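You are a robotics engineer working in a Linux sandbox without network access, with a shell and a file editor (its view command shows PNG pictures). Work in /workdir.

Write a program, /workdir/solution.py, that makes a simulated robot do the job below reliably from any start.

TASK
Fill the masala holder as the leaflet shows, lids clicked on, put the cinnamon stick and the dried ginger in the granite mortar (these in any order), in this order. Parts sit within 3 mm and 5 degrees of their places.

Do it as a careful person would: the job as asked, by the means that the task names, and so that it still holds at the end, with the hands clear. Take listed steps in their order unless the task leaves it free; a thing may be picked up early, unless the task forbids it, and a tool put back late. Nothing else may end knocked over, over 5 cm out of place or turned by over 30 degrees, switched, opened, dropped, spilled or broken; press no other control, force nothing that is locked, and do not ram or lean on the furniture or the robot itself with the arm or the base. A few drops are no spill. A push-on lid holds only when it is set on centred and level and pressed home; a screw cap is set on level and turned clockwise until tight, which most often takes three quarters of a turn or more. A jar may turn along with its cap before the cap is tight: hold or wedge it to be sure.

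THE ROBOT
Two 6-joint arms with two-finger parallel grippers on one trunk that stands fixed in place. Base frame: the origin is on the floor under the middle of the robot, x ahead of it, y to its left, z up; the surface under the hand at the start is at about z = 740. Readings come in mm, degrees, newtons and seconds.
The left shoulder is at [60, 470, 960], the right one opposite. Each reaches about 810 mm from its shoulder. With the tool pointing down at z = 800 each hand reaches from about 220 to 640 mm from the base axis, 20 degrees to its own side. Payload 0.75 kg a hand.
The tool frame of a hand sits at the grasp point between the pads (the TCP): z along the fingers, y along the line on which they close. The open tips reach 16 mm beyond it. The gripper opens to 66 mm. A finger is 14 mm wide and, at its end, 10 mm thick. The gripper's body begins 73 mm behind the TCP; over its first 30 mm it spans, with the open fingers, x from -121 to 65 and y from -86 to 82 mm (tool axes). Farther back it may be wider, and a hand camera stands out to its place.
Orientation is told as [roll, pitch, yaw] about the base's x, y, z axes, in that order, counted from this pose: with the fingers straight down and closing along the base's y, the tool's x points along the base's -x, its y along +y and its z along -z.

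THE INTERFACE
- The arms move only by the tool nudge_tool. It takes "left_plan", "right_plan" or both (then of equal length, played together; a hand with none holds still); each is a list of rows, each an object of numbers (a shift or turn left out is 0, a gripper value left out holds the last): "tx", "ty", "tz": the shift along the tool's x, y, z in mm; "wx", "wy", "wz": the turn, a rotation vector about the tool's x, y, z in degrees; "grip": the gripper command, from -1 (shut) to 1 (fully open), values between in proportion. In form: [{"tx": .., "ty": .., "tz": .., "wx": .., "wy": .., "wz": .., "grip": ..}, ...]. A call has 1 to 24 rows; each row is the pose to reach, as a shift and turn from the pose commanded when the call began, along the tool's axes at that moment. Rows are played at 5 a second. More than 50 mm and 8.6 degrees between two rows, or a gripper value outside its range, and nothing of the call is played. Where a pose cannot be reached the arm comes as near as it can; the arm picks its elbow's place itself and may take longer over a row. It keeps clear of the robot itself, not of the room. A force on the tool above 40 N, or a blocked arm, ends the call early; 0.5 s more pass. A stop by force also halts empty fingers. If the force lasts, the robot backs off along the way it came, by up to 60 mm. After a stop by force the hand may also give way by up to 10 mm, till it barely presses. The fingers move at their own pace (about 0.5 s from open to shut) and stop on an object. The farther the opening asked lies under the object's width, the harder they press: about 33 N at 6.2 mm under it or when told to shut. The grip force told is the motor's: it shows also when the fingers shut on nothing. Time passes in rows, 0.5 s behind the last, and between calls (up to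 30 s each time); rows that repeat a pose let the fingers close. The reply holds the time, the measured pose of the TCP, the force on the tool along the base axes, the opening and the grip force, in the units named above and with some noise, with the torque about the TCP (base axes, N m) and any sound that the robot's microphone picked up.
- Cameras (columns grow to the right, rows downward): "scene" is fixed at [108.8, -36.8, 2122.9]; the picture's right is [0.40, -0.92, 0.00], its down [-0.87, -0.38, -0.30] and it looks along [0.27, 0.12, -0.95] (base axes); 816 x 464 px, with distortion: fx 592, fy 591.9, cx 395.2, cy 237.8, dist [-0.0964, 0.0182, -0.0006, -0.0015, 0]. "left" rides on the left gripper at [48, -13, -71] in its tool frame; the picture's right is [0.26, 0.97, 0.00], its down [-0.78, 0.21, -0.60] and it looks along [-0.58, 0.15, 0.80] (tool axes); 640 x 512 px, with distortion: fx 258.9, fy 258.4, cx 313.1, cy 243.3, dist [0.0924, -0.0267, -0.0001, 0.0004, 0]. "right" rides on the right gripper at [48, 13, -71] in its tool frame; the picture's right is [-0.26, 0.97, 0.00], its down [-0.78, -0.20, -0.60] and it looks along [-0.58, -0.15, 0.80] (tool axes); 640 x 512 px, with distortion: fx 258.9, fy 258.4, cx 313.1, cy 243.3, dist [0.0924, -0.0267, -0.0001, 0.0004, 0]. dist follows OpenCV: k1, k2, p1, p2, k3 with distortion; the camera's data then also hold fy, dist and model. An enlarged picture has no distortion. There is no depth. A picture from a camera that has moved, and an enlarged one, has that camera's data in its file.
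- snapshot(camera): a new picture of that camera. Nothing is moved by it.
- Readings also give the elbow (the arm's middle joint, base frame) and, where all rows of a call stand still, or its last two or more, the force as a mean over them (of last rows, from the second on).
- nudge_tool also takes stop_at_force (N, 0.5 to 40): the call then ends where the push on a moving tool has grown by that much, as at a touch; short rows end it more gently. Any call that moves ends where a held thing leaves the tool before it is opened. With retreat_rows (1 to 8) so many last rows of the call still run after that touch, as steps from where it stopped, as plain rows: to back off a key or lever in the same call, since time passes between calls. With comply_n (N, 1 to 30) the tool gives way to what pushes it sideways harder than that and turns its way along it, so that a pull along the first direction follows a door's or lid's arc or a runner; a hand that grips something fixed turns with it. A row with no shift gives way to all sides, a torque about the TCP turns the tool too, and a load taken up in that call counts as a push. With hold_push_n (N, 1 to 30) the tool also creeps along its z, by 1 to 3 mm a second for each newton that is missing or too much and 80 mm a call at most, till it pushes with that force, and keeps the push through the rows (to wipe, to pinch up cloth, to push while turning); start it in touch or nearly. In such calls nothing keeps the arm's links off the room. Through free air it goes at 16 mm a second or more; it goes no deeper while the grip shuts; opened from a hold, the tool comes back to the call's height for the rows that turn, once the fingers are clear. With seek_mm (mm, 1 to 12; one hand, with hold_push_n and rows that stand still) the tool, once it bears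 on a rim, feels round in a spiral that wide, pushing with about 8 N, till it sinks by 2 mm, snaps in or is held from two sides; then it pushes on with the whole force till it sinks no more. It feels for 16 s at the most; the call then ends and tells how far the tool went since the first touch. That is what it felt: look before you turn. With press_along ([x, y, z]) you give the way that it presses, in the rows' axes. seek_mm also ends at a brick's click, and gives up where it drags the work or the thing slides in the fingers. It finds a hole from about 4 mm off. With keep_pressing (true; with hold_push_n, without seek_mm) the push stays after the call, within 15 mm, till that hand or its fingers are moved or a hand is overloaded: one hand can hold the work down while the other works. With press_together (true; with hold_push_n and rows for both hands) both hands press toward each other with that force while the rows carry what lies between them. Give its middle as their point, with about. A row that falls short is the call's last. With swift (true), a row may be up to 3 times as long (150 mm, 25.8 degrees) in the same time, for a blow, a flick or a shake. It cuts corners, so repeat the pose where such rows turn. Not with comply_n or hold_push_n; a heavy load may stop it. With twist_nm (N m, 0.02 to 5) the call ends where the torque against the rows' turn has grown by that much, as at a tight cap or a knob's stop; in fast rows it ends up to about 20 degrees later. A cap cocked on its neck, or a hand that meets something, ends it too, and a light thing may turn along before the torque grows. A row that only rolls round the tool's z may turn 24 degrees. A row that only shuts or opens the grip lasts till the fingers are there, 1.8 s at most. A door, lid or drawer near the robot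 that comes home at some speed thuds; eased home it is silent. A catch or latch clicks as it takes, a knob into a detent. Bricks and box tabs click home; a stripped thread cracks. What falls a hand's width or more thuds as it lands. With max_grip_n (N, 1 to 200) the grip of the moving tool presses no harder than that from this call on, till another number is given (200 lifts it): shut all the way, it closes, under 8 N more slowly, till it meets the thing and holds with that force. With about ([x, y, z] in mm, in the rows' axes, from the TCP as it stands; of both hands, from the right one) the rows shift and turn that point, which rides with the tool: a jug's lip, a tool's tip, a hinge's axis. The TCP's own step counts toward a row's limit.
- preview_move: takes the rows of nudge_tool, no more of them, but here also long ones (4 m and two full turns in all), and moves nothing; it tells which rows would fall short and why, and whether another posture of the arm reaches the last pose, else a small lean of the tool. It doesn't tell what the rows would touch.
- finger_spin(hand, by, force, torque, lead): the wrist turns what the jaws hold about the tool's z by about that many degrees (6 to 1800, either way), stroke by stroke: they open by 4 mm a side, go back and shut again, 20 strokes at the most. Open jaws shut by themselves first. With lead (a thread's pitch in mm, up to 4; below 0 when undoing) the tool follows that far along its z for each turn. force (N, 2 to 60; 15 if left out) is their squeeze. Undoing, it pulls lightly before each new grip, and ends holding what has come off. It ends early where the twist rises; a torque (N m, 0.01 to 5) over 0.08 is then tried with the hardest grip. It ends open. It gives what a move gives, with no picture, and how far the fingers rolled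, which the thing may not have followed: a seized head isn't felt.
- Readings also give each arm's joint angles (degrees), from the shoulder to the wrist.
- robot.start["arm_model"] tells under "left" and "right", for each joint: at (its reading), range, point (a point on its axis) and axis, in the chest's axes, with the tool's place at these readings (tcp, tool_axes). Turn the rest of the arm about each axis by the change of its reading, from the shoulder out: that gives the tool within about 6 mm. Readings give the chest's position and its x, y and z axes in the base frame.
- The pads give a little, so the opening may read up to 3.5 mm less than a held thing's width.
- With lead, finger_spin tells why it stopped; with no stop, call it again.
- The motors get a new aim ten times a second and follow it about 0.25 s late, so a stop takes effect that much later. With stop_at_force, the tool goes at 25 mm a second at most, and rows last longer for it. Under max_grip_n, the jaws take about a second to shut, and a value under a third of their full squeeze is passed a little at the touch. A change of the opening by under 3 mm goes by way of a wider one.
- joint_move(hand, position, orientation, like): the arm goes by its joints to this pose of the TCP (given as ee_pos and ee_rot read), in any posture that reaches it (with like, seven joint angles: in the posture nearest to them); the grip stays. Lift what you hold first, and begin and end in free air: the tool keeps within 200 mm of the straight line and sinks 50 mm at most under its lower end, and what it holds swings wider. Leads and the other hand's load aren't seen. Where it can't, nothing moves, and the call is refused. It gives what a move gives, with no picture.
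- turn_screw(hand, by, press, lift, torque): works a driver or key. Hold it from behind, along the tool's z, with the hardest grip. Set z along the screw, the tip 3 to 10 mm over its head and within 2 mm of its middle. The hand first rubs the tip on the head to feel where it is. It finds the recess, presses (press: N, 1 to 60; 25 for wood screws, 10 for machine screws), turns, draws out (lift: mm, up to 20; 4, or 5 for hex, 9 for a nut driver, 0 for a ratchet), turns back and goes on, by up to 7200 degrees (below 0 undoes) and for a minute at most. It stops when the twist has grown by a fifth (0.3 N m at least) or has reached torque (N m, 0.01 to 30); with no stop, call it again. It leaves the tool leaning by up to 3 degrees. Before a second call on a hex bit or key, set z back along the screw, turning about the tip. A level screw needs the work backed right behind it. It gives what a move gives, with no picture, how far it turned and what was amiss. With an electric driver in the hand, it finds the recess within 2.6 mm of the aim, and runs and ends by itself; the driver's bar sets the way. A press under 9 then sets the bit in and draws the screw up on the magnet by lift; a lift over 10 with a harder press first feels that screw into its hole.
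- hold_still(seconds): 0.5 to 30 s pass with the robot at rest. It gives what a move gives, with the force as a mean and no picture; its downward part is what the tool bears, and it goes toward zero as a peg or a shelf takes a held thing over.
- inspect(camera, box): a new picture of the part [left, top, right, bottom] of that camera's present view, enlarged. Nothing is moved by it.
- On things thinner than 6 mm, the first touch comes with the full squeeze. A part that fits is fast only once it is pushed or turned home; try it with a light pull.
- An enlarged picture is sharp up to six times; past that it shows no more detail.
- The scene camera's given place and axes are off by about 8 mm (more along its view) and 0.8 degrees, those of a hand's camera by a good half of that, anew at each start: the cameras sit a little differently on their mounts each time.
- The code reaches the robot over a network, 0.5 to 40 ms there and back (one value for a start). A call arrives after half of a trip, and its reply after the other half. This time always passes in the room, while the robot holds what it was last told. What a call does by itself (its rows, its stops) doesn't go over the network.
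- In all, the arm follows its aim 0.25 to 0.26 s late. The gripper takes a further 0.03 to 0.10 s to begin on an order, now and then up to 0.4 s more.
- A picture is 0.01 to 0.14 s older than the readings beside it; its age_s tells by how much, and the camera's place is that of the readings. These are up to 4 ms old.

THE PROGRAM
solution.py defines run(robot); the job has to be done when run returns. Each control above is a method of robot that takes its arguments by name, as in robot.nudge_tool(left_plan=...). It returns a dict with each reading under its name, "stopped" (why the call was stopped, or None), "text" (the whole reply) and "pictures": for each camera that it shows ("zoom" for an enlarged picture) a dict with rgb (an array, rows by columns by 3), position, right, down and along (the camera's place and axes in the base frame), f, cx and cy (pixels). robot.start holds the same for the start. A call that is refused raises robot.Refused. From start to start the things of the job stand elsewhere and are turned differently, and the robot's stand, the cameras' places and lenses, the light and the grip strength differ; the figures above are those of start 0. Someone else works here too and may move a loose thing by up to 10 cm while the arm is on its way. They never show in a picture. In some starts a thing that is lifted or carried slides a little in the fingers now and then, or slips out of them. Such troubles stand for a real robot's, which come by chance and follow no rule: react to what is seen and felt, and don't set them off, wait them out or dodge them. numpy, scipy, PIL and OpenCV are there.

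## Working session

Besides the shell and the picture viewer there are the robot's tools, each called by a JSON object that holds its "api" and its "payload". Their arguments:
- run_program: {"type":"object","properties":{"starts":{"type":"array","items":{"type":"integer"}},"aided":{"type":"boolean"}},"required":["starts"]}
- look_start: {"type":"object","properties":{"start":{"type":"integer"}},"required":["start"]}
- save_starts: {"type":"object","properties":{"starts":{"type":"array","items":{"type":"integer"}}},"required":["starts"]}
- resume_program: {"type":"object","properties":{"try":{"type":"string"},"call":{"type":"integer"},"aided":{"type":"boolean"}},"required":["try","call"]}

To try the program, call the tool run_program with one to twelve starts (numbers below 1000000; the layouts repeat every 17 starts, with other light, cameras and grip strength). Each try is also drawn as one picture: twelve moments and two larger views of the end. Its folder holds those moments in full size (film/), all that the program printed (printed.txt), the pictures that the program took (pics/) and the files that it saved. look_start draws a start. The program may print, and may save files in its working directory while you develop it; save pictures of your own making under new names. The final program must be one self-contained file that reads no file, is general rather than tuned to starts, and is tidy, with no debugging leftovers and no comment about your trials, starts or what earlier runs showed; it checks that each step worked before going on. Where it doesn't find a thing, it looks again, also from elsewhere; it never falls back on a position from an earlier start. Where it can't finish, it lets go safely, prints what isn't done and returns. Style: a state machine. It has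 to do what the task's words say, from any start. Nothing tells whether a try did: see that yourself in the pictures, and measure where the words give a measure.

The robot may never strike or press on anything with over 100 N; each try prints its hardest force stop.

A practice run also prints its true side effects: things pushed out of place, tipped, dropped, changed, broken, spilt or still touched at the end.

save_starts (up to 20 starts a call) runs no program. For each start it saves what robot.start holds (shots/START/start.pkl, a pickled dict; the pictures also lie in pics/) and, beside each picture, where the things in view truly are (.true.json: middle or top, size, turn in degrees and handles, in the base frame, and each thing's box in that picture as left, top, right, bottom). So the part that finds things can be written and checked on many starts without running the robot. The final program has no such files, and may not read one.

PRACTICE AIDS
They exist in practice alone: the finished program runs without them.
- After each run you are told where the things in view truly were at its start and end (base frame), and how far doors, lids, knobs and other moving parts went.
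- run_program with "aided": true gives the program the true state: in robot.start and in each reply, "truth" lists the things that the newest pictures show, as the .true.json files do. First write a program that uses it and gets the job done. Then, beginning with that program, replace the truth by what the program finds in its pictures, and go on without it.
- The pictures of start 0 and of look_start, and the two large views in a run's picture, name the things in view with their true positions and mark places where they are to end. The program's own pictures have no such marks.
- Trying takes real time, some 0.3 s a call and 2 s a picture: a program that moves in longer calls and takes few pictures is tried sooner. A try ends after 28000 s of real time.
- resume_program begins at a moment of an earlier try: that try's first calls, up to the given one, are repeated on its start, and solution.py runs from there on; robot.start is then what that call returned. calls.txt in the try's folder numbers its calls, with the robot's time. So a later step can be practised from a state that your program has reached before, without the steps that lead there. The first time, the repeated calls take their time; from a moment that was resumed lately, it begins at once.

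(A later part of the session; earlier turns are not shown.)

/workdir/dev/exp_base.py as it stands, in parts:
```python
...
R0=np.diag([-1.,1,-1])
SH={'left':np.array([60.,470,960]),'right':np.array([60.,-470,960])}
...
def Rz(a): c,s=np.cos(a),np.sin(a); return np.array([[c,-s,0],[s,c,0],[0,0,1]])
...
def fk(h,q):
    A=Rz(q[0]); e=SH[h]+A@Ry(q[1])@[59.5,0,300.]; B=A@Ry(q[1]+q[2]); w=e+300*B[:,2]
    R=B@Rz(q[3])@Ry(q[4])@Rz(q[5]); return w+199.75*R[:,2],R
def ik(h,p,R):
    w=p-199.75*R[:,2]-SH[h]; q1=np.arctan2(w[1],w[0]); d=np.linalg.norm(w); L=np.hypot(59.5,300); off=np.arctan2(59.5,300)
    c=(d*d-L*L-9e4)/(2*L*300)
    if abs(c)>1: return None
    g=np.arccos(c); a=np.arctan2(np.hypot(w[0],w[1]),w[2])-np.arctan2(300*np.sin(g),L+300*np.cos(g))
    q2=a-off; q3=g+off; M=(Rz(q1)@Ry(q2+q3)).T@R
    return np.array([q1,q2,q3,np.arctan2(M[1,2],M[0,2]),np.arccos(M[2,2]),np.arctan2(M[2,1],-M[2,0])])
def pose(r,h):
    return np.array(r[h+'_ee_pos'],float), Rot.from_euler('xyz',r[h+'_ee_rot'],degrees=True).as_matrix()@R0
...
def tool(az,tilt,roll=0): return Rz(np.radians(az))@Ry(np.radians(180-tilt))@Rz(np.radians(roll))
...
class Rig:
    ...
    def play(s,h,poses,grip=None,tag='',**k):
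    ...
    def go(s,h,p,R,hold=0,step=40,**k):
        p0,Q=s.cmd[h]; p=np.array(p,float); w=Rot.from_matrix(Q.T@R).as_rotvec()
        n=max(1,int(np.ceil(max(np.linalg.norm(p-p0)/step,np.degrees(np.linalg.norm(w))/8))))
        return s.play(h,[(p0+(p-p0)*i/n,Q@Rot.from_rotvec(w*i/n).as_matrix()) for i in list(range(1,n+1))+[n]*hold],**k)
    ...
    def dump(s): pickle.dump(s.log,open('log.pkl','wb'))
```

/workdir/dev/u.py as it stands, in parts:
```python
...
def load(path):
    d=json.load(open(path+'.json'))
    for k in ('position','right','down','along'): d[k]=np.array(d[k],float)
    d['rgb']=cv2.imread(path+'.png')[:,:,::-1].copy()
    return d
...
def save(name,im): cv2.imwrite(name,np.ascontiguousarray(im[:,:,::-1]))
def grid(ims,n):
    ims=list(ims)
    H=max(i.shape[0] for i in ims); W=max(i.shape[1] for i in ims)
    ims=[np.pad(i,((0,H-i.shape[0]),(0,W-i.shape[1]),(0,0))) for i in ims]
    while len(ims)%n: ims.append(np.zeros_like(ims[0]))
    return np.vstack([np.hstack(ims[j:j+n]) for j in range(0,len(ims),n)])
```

View /tmp/m.png

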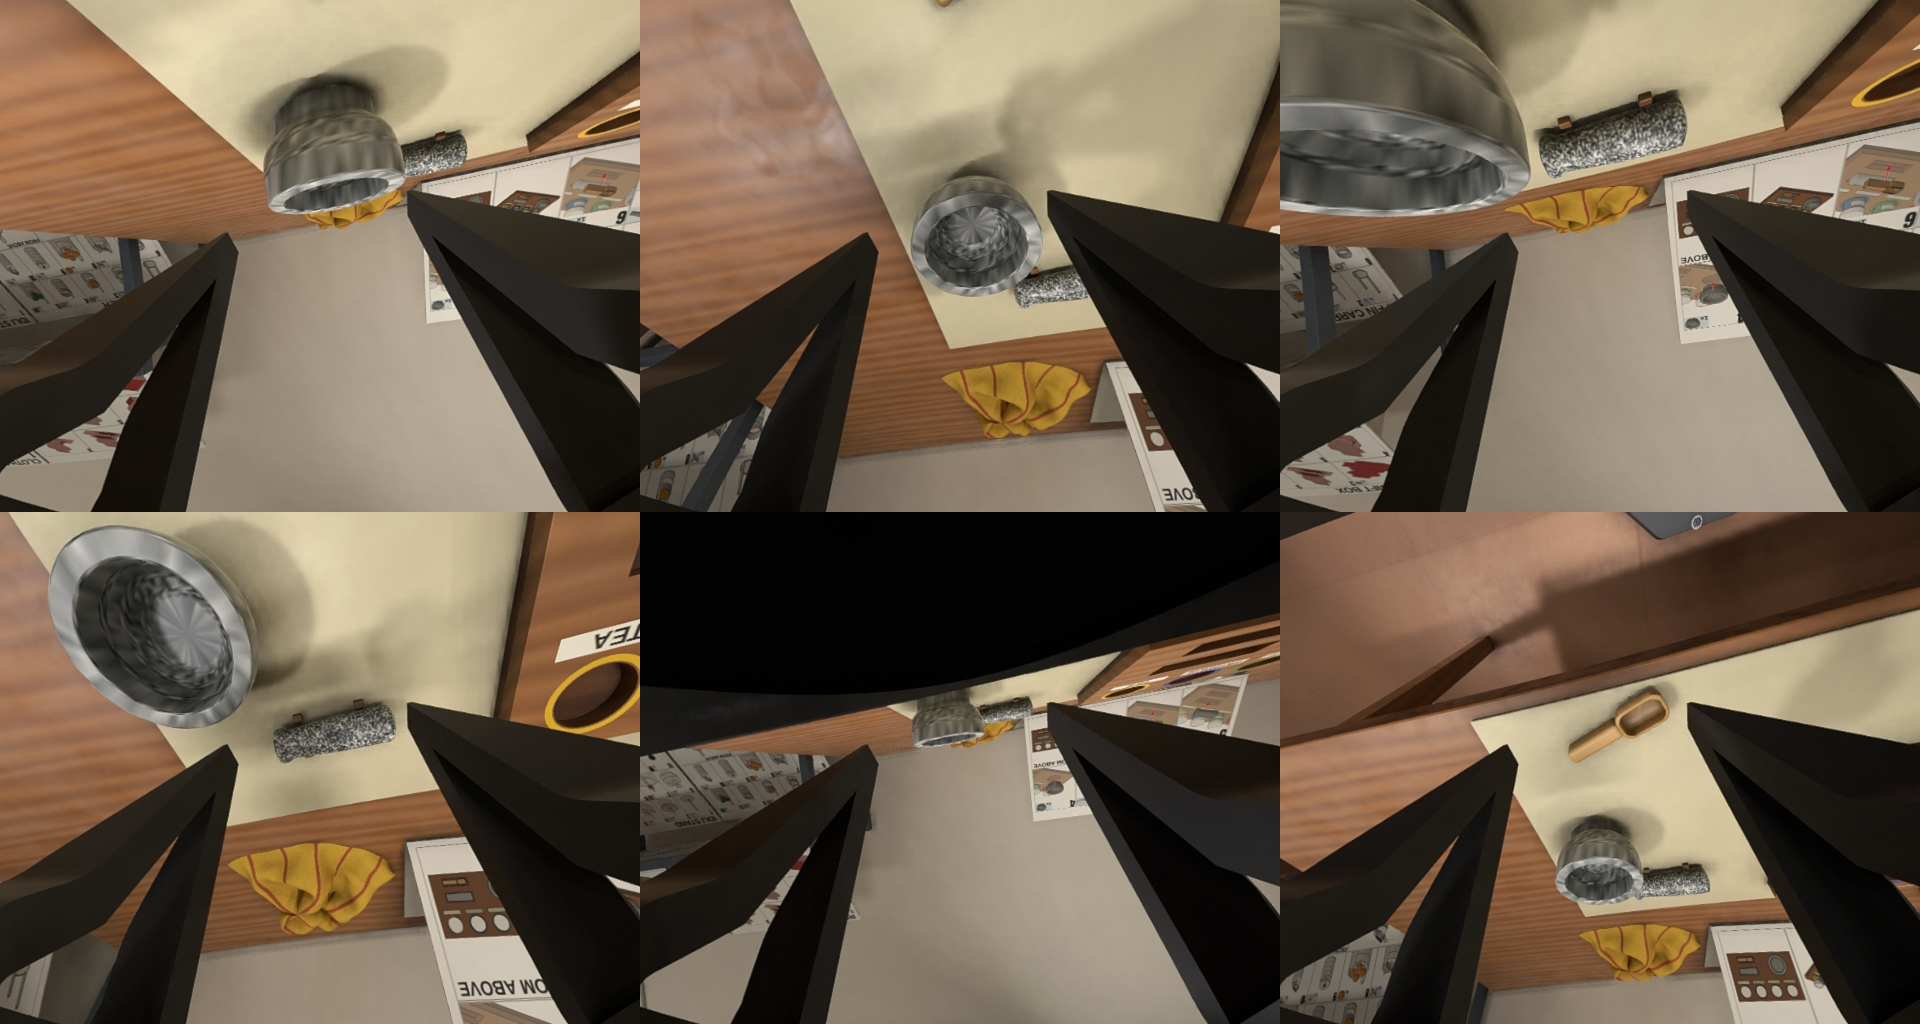

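View /tmp/m2.png

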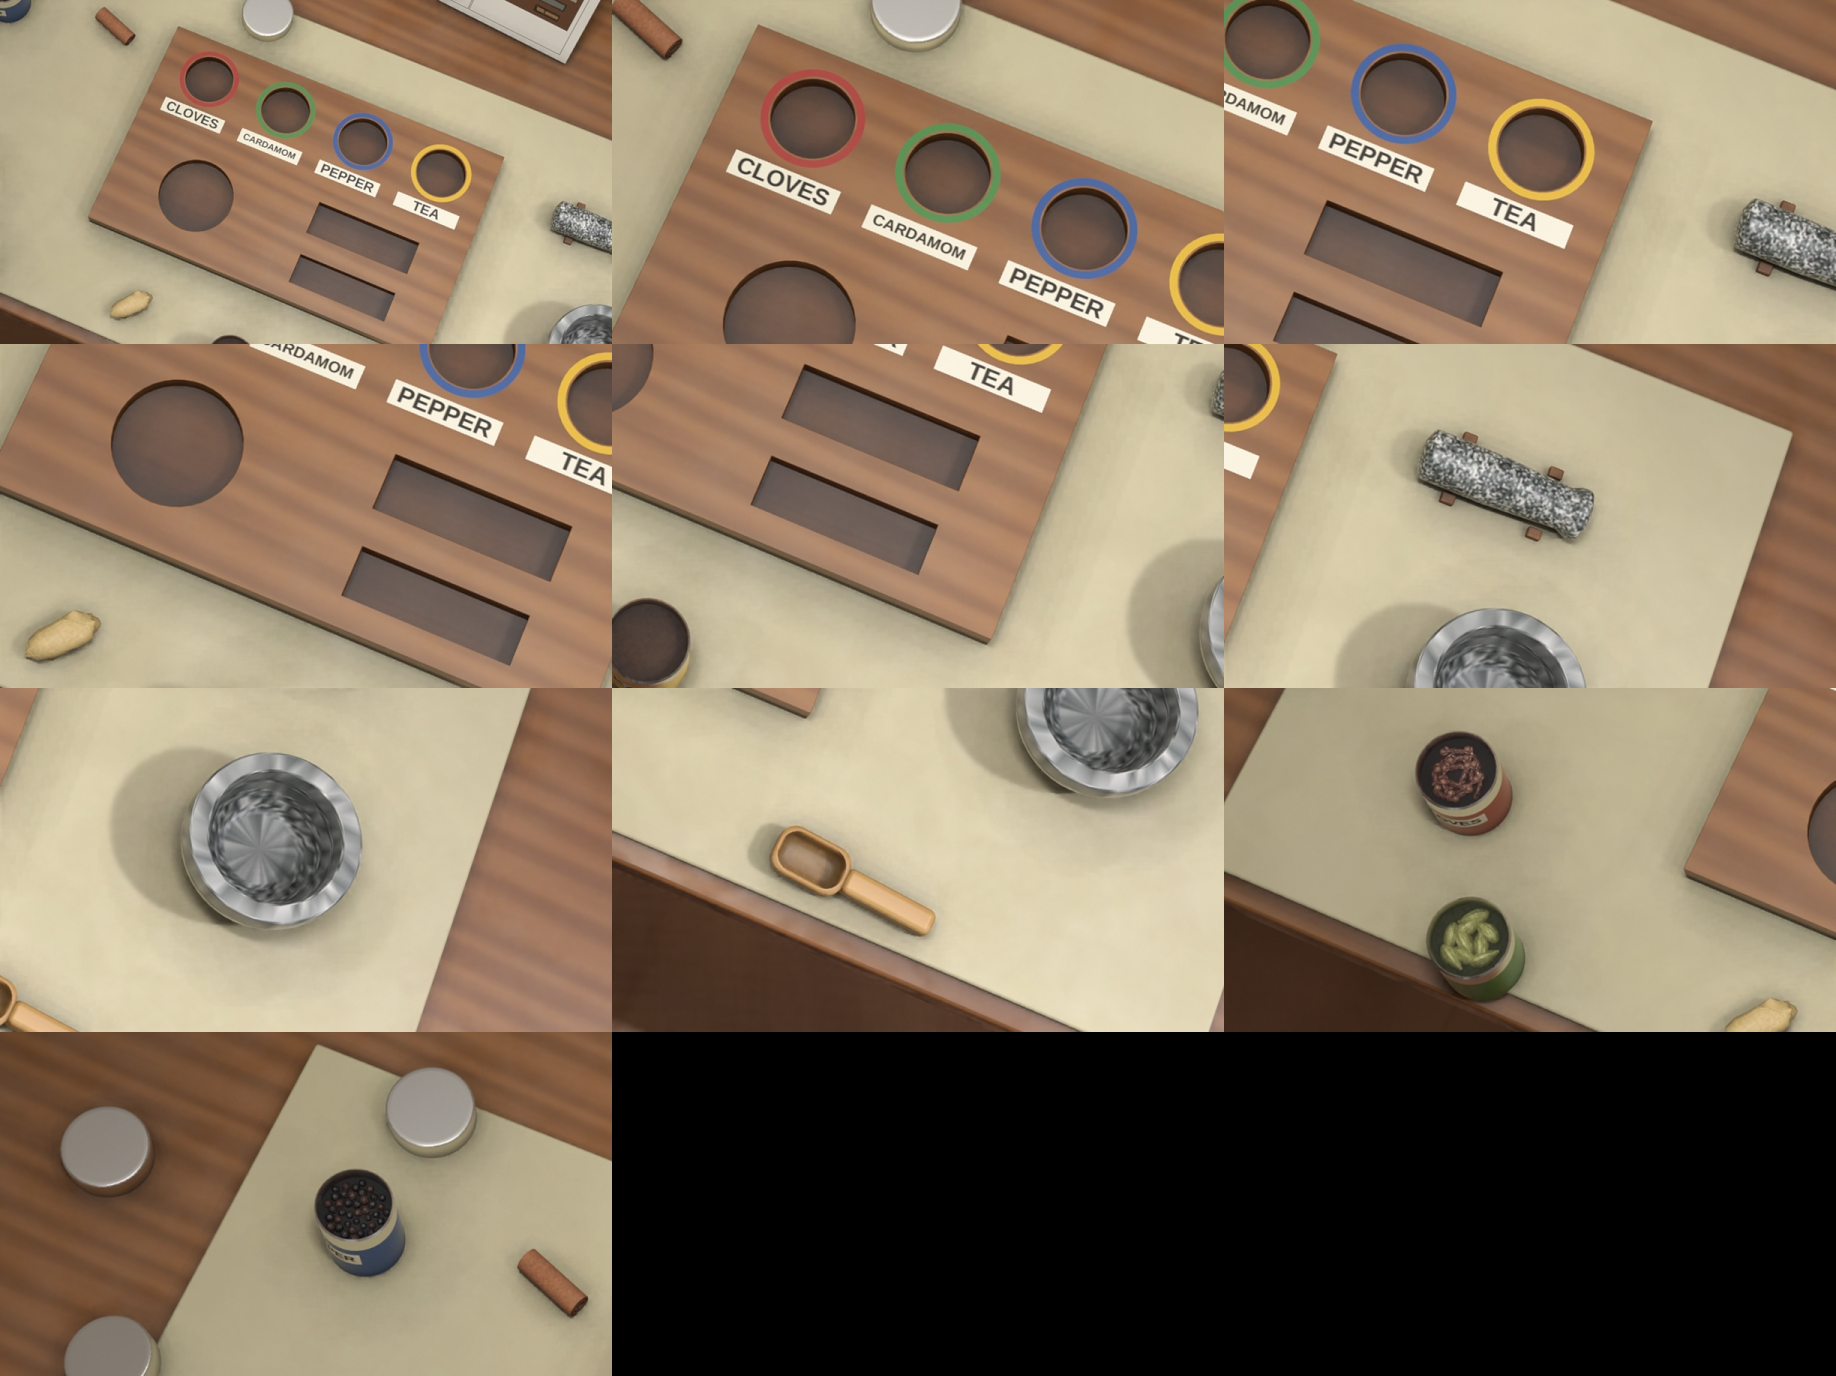

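```bash
cd /workdir; cat dev/exp_base.py - > solution.py <<'E'
def proj(p,X):
    d=np.asarray(X,float)-p['position']; z=d@p['along']; x=d@p['right']/z; y=d@p['down']/z
    k1,k2,p1,p2,k3=p['dist']; r2=x*x+y*y; f=1+k1*r2+k2*r2*r2
    return np.array([p['f']*x*f+p['cx'],p['fy']*y*f+p['cy']])
def run(robot):
    g=Rig(robot); sc=robot.start['pictures']['scene']
    for h,s in (('left',1),('right',-1)):
        g.r=robot.joint_move(hand=h,position=[330,380*s,1030],orientation=[0,0,0]); g.cmd[h]=(np.array([330,380*s,1030.]),R0)
    g.go('right',*fk('right',np.radians([40,-5,95,0,90,0])))
    C=np.array(sc['position']); P=np.array([480,120,1100.])
    v=(P-C)/np.linalg.norm(P-C)
    z=np.array([1,-1,0.]); z-=v*(z@v); z/=np.linalg.norm(z)
    R=np.stack([v,np.cross(z,v),z],1)
    P=P+z*70
    for roll,grip in ((0,1),(90,1),(90,-1),(0,-1),(-90,1)):
        g.go('left',P,R@Rz(np.radians(roll)),hold=3,grip=grip)
        u=proj(sc,P-z*110)
        p=robot.inspect(camera='scene',box=[int(u[0]-170),int(u[1]-96),int(u[0]+170),int(u[1]+96)])['pictures']['zoom']
        g.log.append(dict(pic={k:v for k,v in p.items() if k!='rgb'},r={a:b for a,b in g.r.items() if a not in('text','pictures')}))
    g.dump()
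    print(robot.start['arm_model']['left'])
E
```

```text
(no output)
```

{"api": "run_program", "payload": {"starts": [0]}}

```text
start 0: the program ran to its end; ended at 20 s after 13 calls; force stops 0; side effects: none; picture: runs/009_start0/film.png
truly, at the start (base frame, mm): teak masala holder middle [499.0, 66.0, 756.0], turned -90.0 degrees; clove tin middle [389.0, 362.0, 772.0], turned -88.0 degrees; cardamom tin middle [310.0, 316.0, 772.0], turned 137.0 degrees; pepper tin middle [567.0, 404.0, 772.0], turned -119.0 degrees; tea leaf tin middle [318.0, 58.0, 772.0], turned -107.0 degrees; granite mortar middle [452.0, -243.0, 773.0], turned 107.0 degrees; granite pestle middle [571.0, -214.0, 760.0], turned -90.0 degrees; wooden scoop middle [321.0, -157.0, 755.0], turned -95.0 degrees; steel tin lid middle [654.0, 162.0, 753.0], turned 120.0 degrees; steel tin lid middle [444.0, 501.0, 751.0], turned -99.0 degrees; steel tin lid middle [652.0, 403.0, 753.0], turned 110.0 degrees; steel tin lid middle [558.0, 564.0, 747.0], turned -8.0 degrees; cinnamon stick middle [584.0, 295.0, 754.0], turned 70.0 degrees; dried ginger middle [335.0, 166.0, 754.0], turned -42.0 degrees; cream work board middle [484.0, 66.0, 745.0], turned -90.0 degrees
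truly, at the end (base frame, mm): teak masala holder middle [499.0, 66.0, 756.0], turned -90.0 degrees; clove tin middle [389.0, 362.0, 772.0], turned -88.0 degrees; cardamom tin middle [310.0, 316.0, 772.0], turned 137.0 degrees; pepper tin middle [567.0, 404.0, 772.0], turned -119.0 degrees; tea leaf tin middle [318.0, 58.0, 772.0], turned -107.0 degrees; granite mortar middle [452.0, -243.0, 773.0], turned 107.0 degrees; granite pestle middle [571.0, -214.0, 760.0], turned -90.0 degrees; wooden scoop middle [321.0, -157.0, 755.0], turned -95.0 degrees; steel tin lid middle [654.0, 162.0, 753.0], turned 120.0 degrees; steel tin lid middle [444.0, 501.0, 751.0], turned -99.0 degrees; steel tin lid middle [652.0, 403.0, 753.0], turned 110.0 degrees; steel tin lid middle [558.0, 564.0, 747.0], turned -8.0 degrees; cinnamon stick middle [584.0, 295.0, 754.0], turned 70.0 degrees; dried ginger middle [335.0, 166.0, 754.0], turned -42.0 degrees; cream work board middle [484.0, 66.0, 745.0], turned -90.0 degrees
{'at': [21.59, 4.54, 0.0, 87.23, 0.0, 88.96, 21.47], 'range': [[-175.0, 175.0], [-104.0, 70.0], [0.0, 0.0], [2.0, 178.0], [-175.0, 175.0], [-105.0, 126.0], [-175.0, 175.0]], 'point': [[60.0, 470.0, -48.0], [60.0, 470.0, 0.0], [60.0, 470.0, 0.0], [137.3, 439.4, 294.3], [323.2, 365.9, 288.2], [416.1, 329.1, 285.1], [414.8, 329.6, 180.3]], 'axis': [[0.0, 0.0, -1.0], [0.368, 0.9298, 0.0], [0.0, 0.0, 0.0], [0.368, 0.9298, 0.0], [-0.9294, 0.3678, 0.031], [0.368, 0.9298, -0.0001], [0.012, -0.0047, 0.9999]], 'slides': [False, False, False, False, False, False, False], 'tcp': [413.8, 330.0, 85.3], 'tool_axes': [[-0.9999, 0.0013, 0.0112], [0.0013, 1.0, 0.0046], [-0.0112, 0.0047, -0.9999]]}
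```

```bash
cd /workdir; cat > /tmp/v.py <<'E'
import sys; sys.path.insert(0,'/workdir/dev')
from u import *
from exp_base import pose
L=[e for e in pickle.load(open('runs/009_start0/log.pkl','rb')) if 'pic' in e]
F=sorted(glob.glob('runs/009_start0/pics/*zoom.png')); ims=[]
for e,f in zip(L,F):
    p=load(f[:-4]); t,R=pose(e['r'],'left'); k=int(np.argmin(np.abs(R[:,:2].T@((t-p['position'])))))
    s=2.;zs=np.arange(-260,40,1/s); ws=np.arange(-140,140,1/s)
    X=t+zs[None,:,None]*R[:,2]+ws[:,None,None]*R[:,k]
    uv=proj(p,X).astype(np.float32); im=cv2.remap(p['rgb'],uv[...,0],uv[...,1],cv2.INTER_CUBIC)
    im=(255*(im/255.)**.55).astype(np.uint8)
    for z in range(-250,40,50):
        for w in range(-100,101,50): cv2.drawMarker(im,(int((z+260)*s),int((w+140)*s)),(255,0,0),cv2.MARKER_CROSS,7)
    cv2.putText(im,'down=+'+'xy'[k],(5,20),0,.7,(0,0,255),2); ims.append(im)
save('/tmp/m.png',grid(ims,3))
E
python /tmp/v.py
```

```text
(no output)
```

View /tmp/m.png

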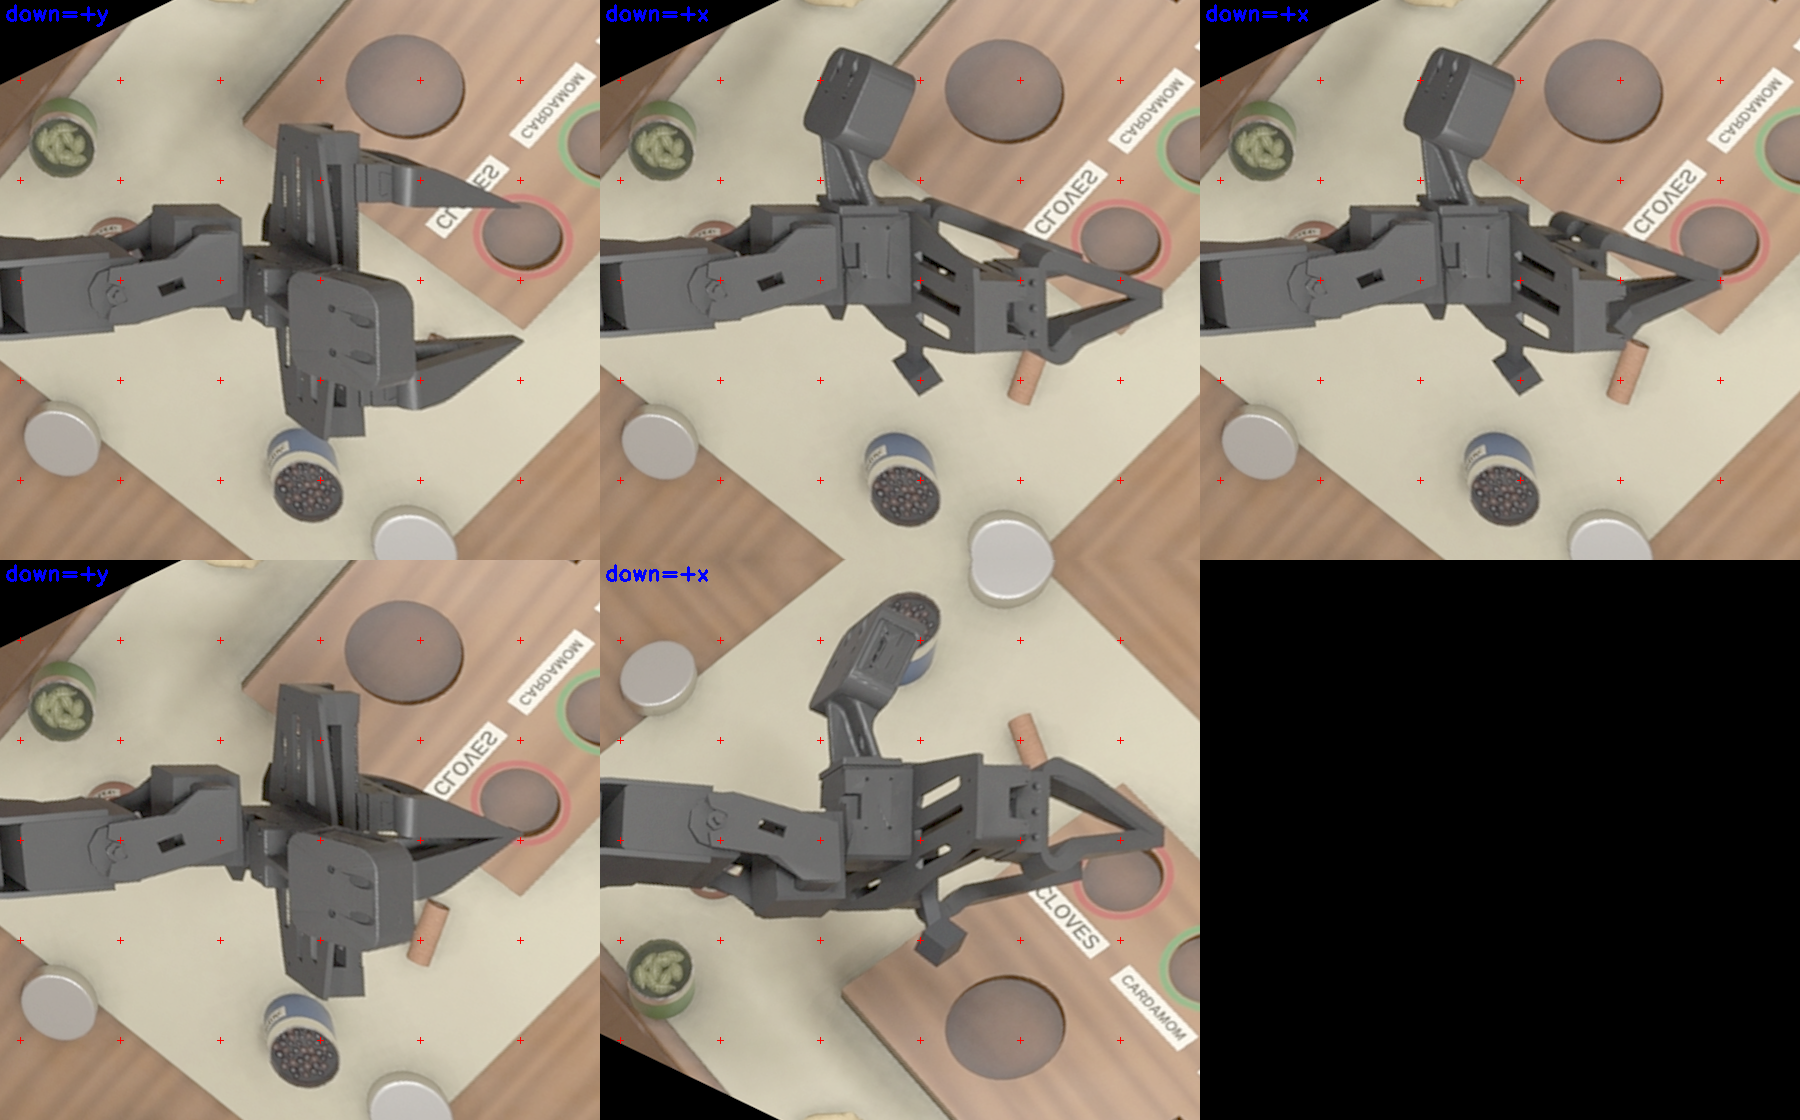

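```bash
cd /workdir
cat dev/exp_base.py - > solution.py <<'E'
def proj(p,X):
    d=np.asarray(X,float)-p['position']; z=d@p['along']; x=d@p['right']/z; y=d@p['down']/z
    k1,k2,p1,p2,k3=p['dist']; r2=x*x+y*y; f=1+k1*r2+k2*r2*r2
    return np.stack([p['f']*x*f+p['cx'],p['fy']*y*f+p['cy']],-1)
def jgo(g,h,q1,hold=2):
    q0=ik(h,*g.cmd[h]); n=int(np.ceil(np.abs(q1-q0).max()/np.radians(7)))+1
    g.play(h,[fk(h,q0+(q1-q0)*i/n) for i in list(range(1,n+1))+[n]*hold])
def run(robot):
    g=Rig(robot); truth=robot.start['truth']; rng=np.random.default_rng(int(abs(robot.start['left_wrist_force'][0]*100+truth[0]['centre'][0])))
    def note(p,tag,h=None):
        g.log.append(dict(pic={k:v for k,v in p.items() if k!='rgb'},tag=tag,h=h,r={a:b for a,b in g.r.items() if a not in('text','pictures')}))
    for h,s in (('left',1),('right',-1)):
        g.r=robot.joint_move(hand=h,position=[330,380*s,1030],orientation=[0,0,0]); g.cmd[h]=(np.array([330,380*s,1030.]),R0)
        jgo(g,h,np.radians([-90*s,-10,95,0,90,0]))
    r=robot.snapshot(camera='scene'); sc=r['pictures']['scene']; note(sc,'scene'); truth=r['truth']; g.log.append(dict(truth=truth))
    X=np.stack(np.meshgrid(np.arange(230,821,10),np.arange(-560,661,10),[750]),-1).reshape(-1,3); U=proj(sc,X)
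    U=U[(U>0).all(1)&(U<[815,463]).all(1)]
    w=int(sc['f']*.42/16)*16; hh=w*9//16; y0,y1=U[:,1].min(),U[:,1].max(); n=int(np.ceil((y1-y0)/(hh-6)))
    for y in np.linspace(y0,y1-hh,n):
        m=(U[:,1]>=y)&(U[:,1]<=y+hh); x0,x1=U[m,0].min(),U[m,0].max()
        for x in np.linspace(x0,x1-w,int(np.ceil((x1-x0)/(w-6)))):
            x=int(np.clip(x,0,816-w)); note(robot.inspect(camera='scene',box=[x,int(y),x+w,int(y)+hh])['pictures']['zoom'],'tile')
    for h,s in (('left',1),('right',-1)):
        its=[t for t in truth if 'board' not in t['name'] and ((t['centre'][1]*s>0) or 'holder' in t['name'])]
        its.sort(key=lambda t:np.arctan2((t['centre'][1]-470*s)*s,t['centre'][0]-60))
        for t in its:
            c=np.array(t['centre'],float); d=c[:2]-SH[h][:2]; az=np.degrees(np.arctan2(d[1],d[0]))+rng.uniform(-20,20); D=np.linalg.norm(d)
            for tilt in range(int(rng.uniform(0,25)) if D>450 else 0,60,5):
                R=tool(az,tilt); p=c-R[:,2]*(170 if 'holder' in t['name'] else 50); p[2]=max(p[2],845); p[1]=min(p[1],490); p[0]=min(p[0],650)
                q=ik(h,p,R)
                if q is not None and q[1]<np.radians(66) and q[2]>np.radians(30): break
            else: continue
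            jgo(g,h,ik(h,p+[0,0,50],R) if ik(h,p+[0,0,50],R) is not None else q,0); jgo(g,h,q,3)
            note(robot.snapshot(camera=h)['pictures'][h],t['name'],h)
        jgo(g,h,np.radians([-40*s,-5,95,0,90,0])); jgo(g,h,np.radians([-90*s,-10,95,0,90,0]))
    g.dump()
E
```

```text
(no output)
```

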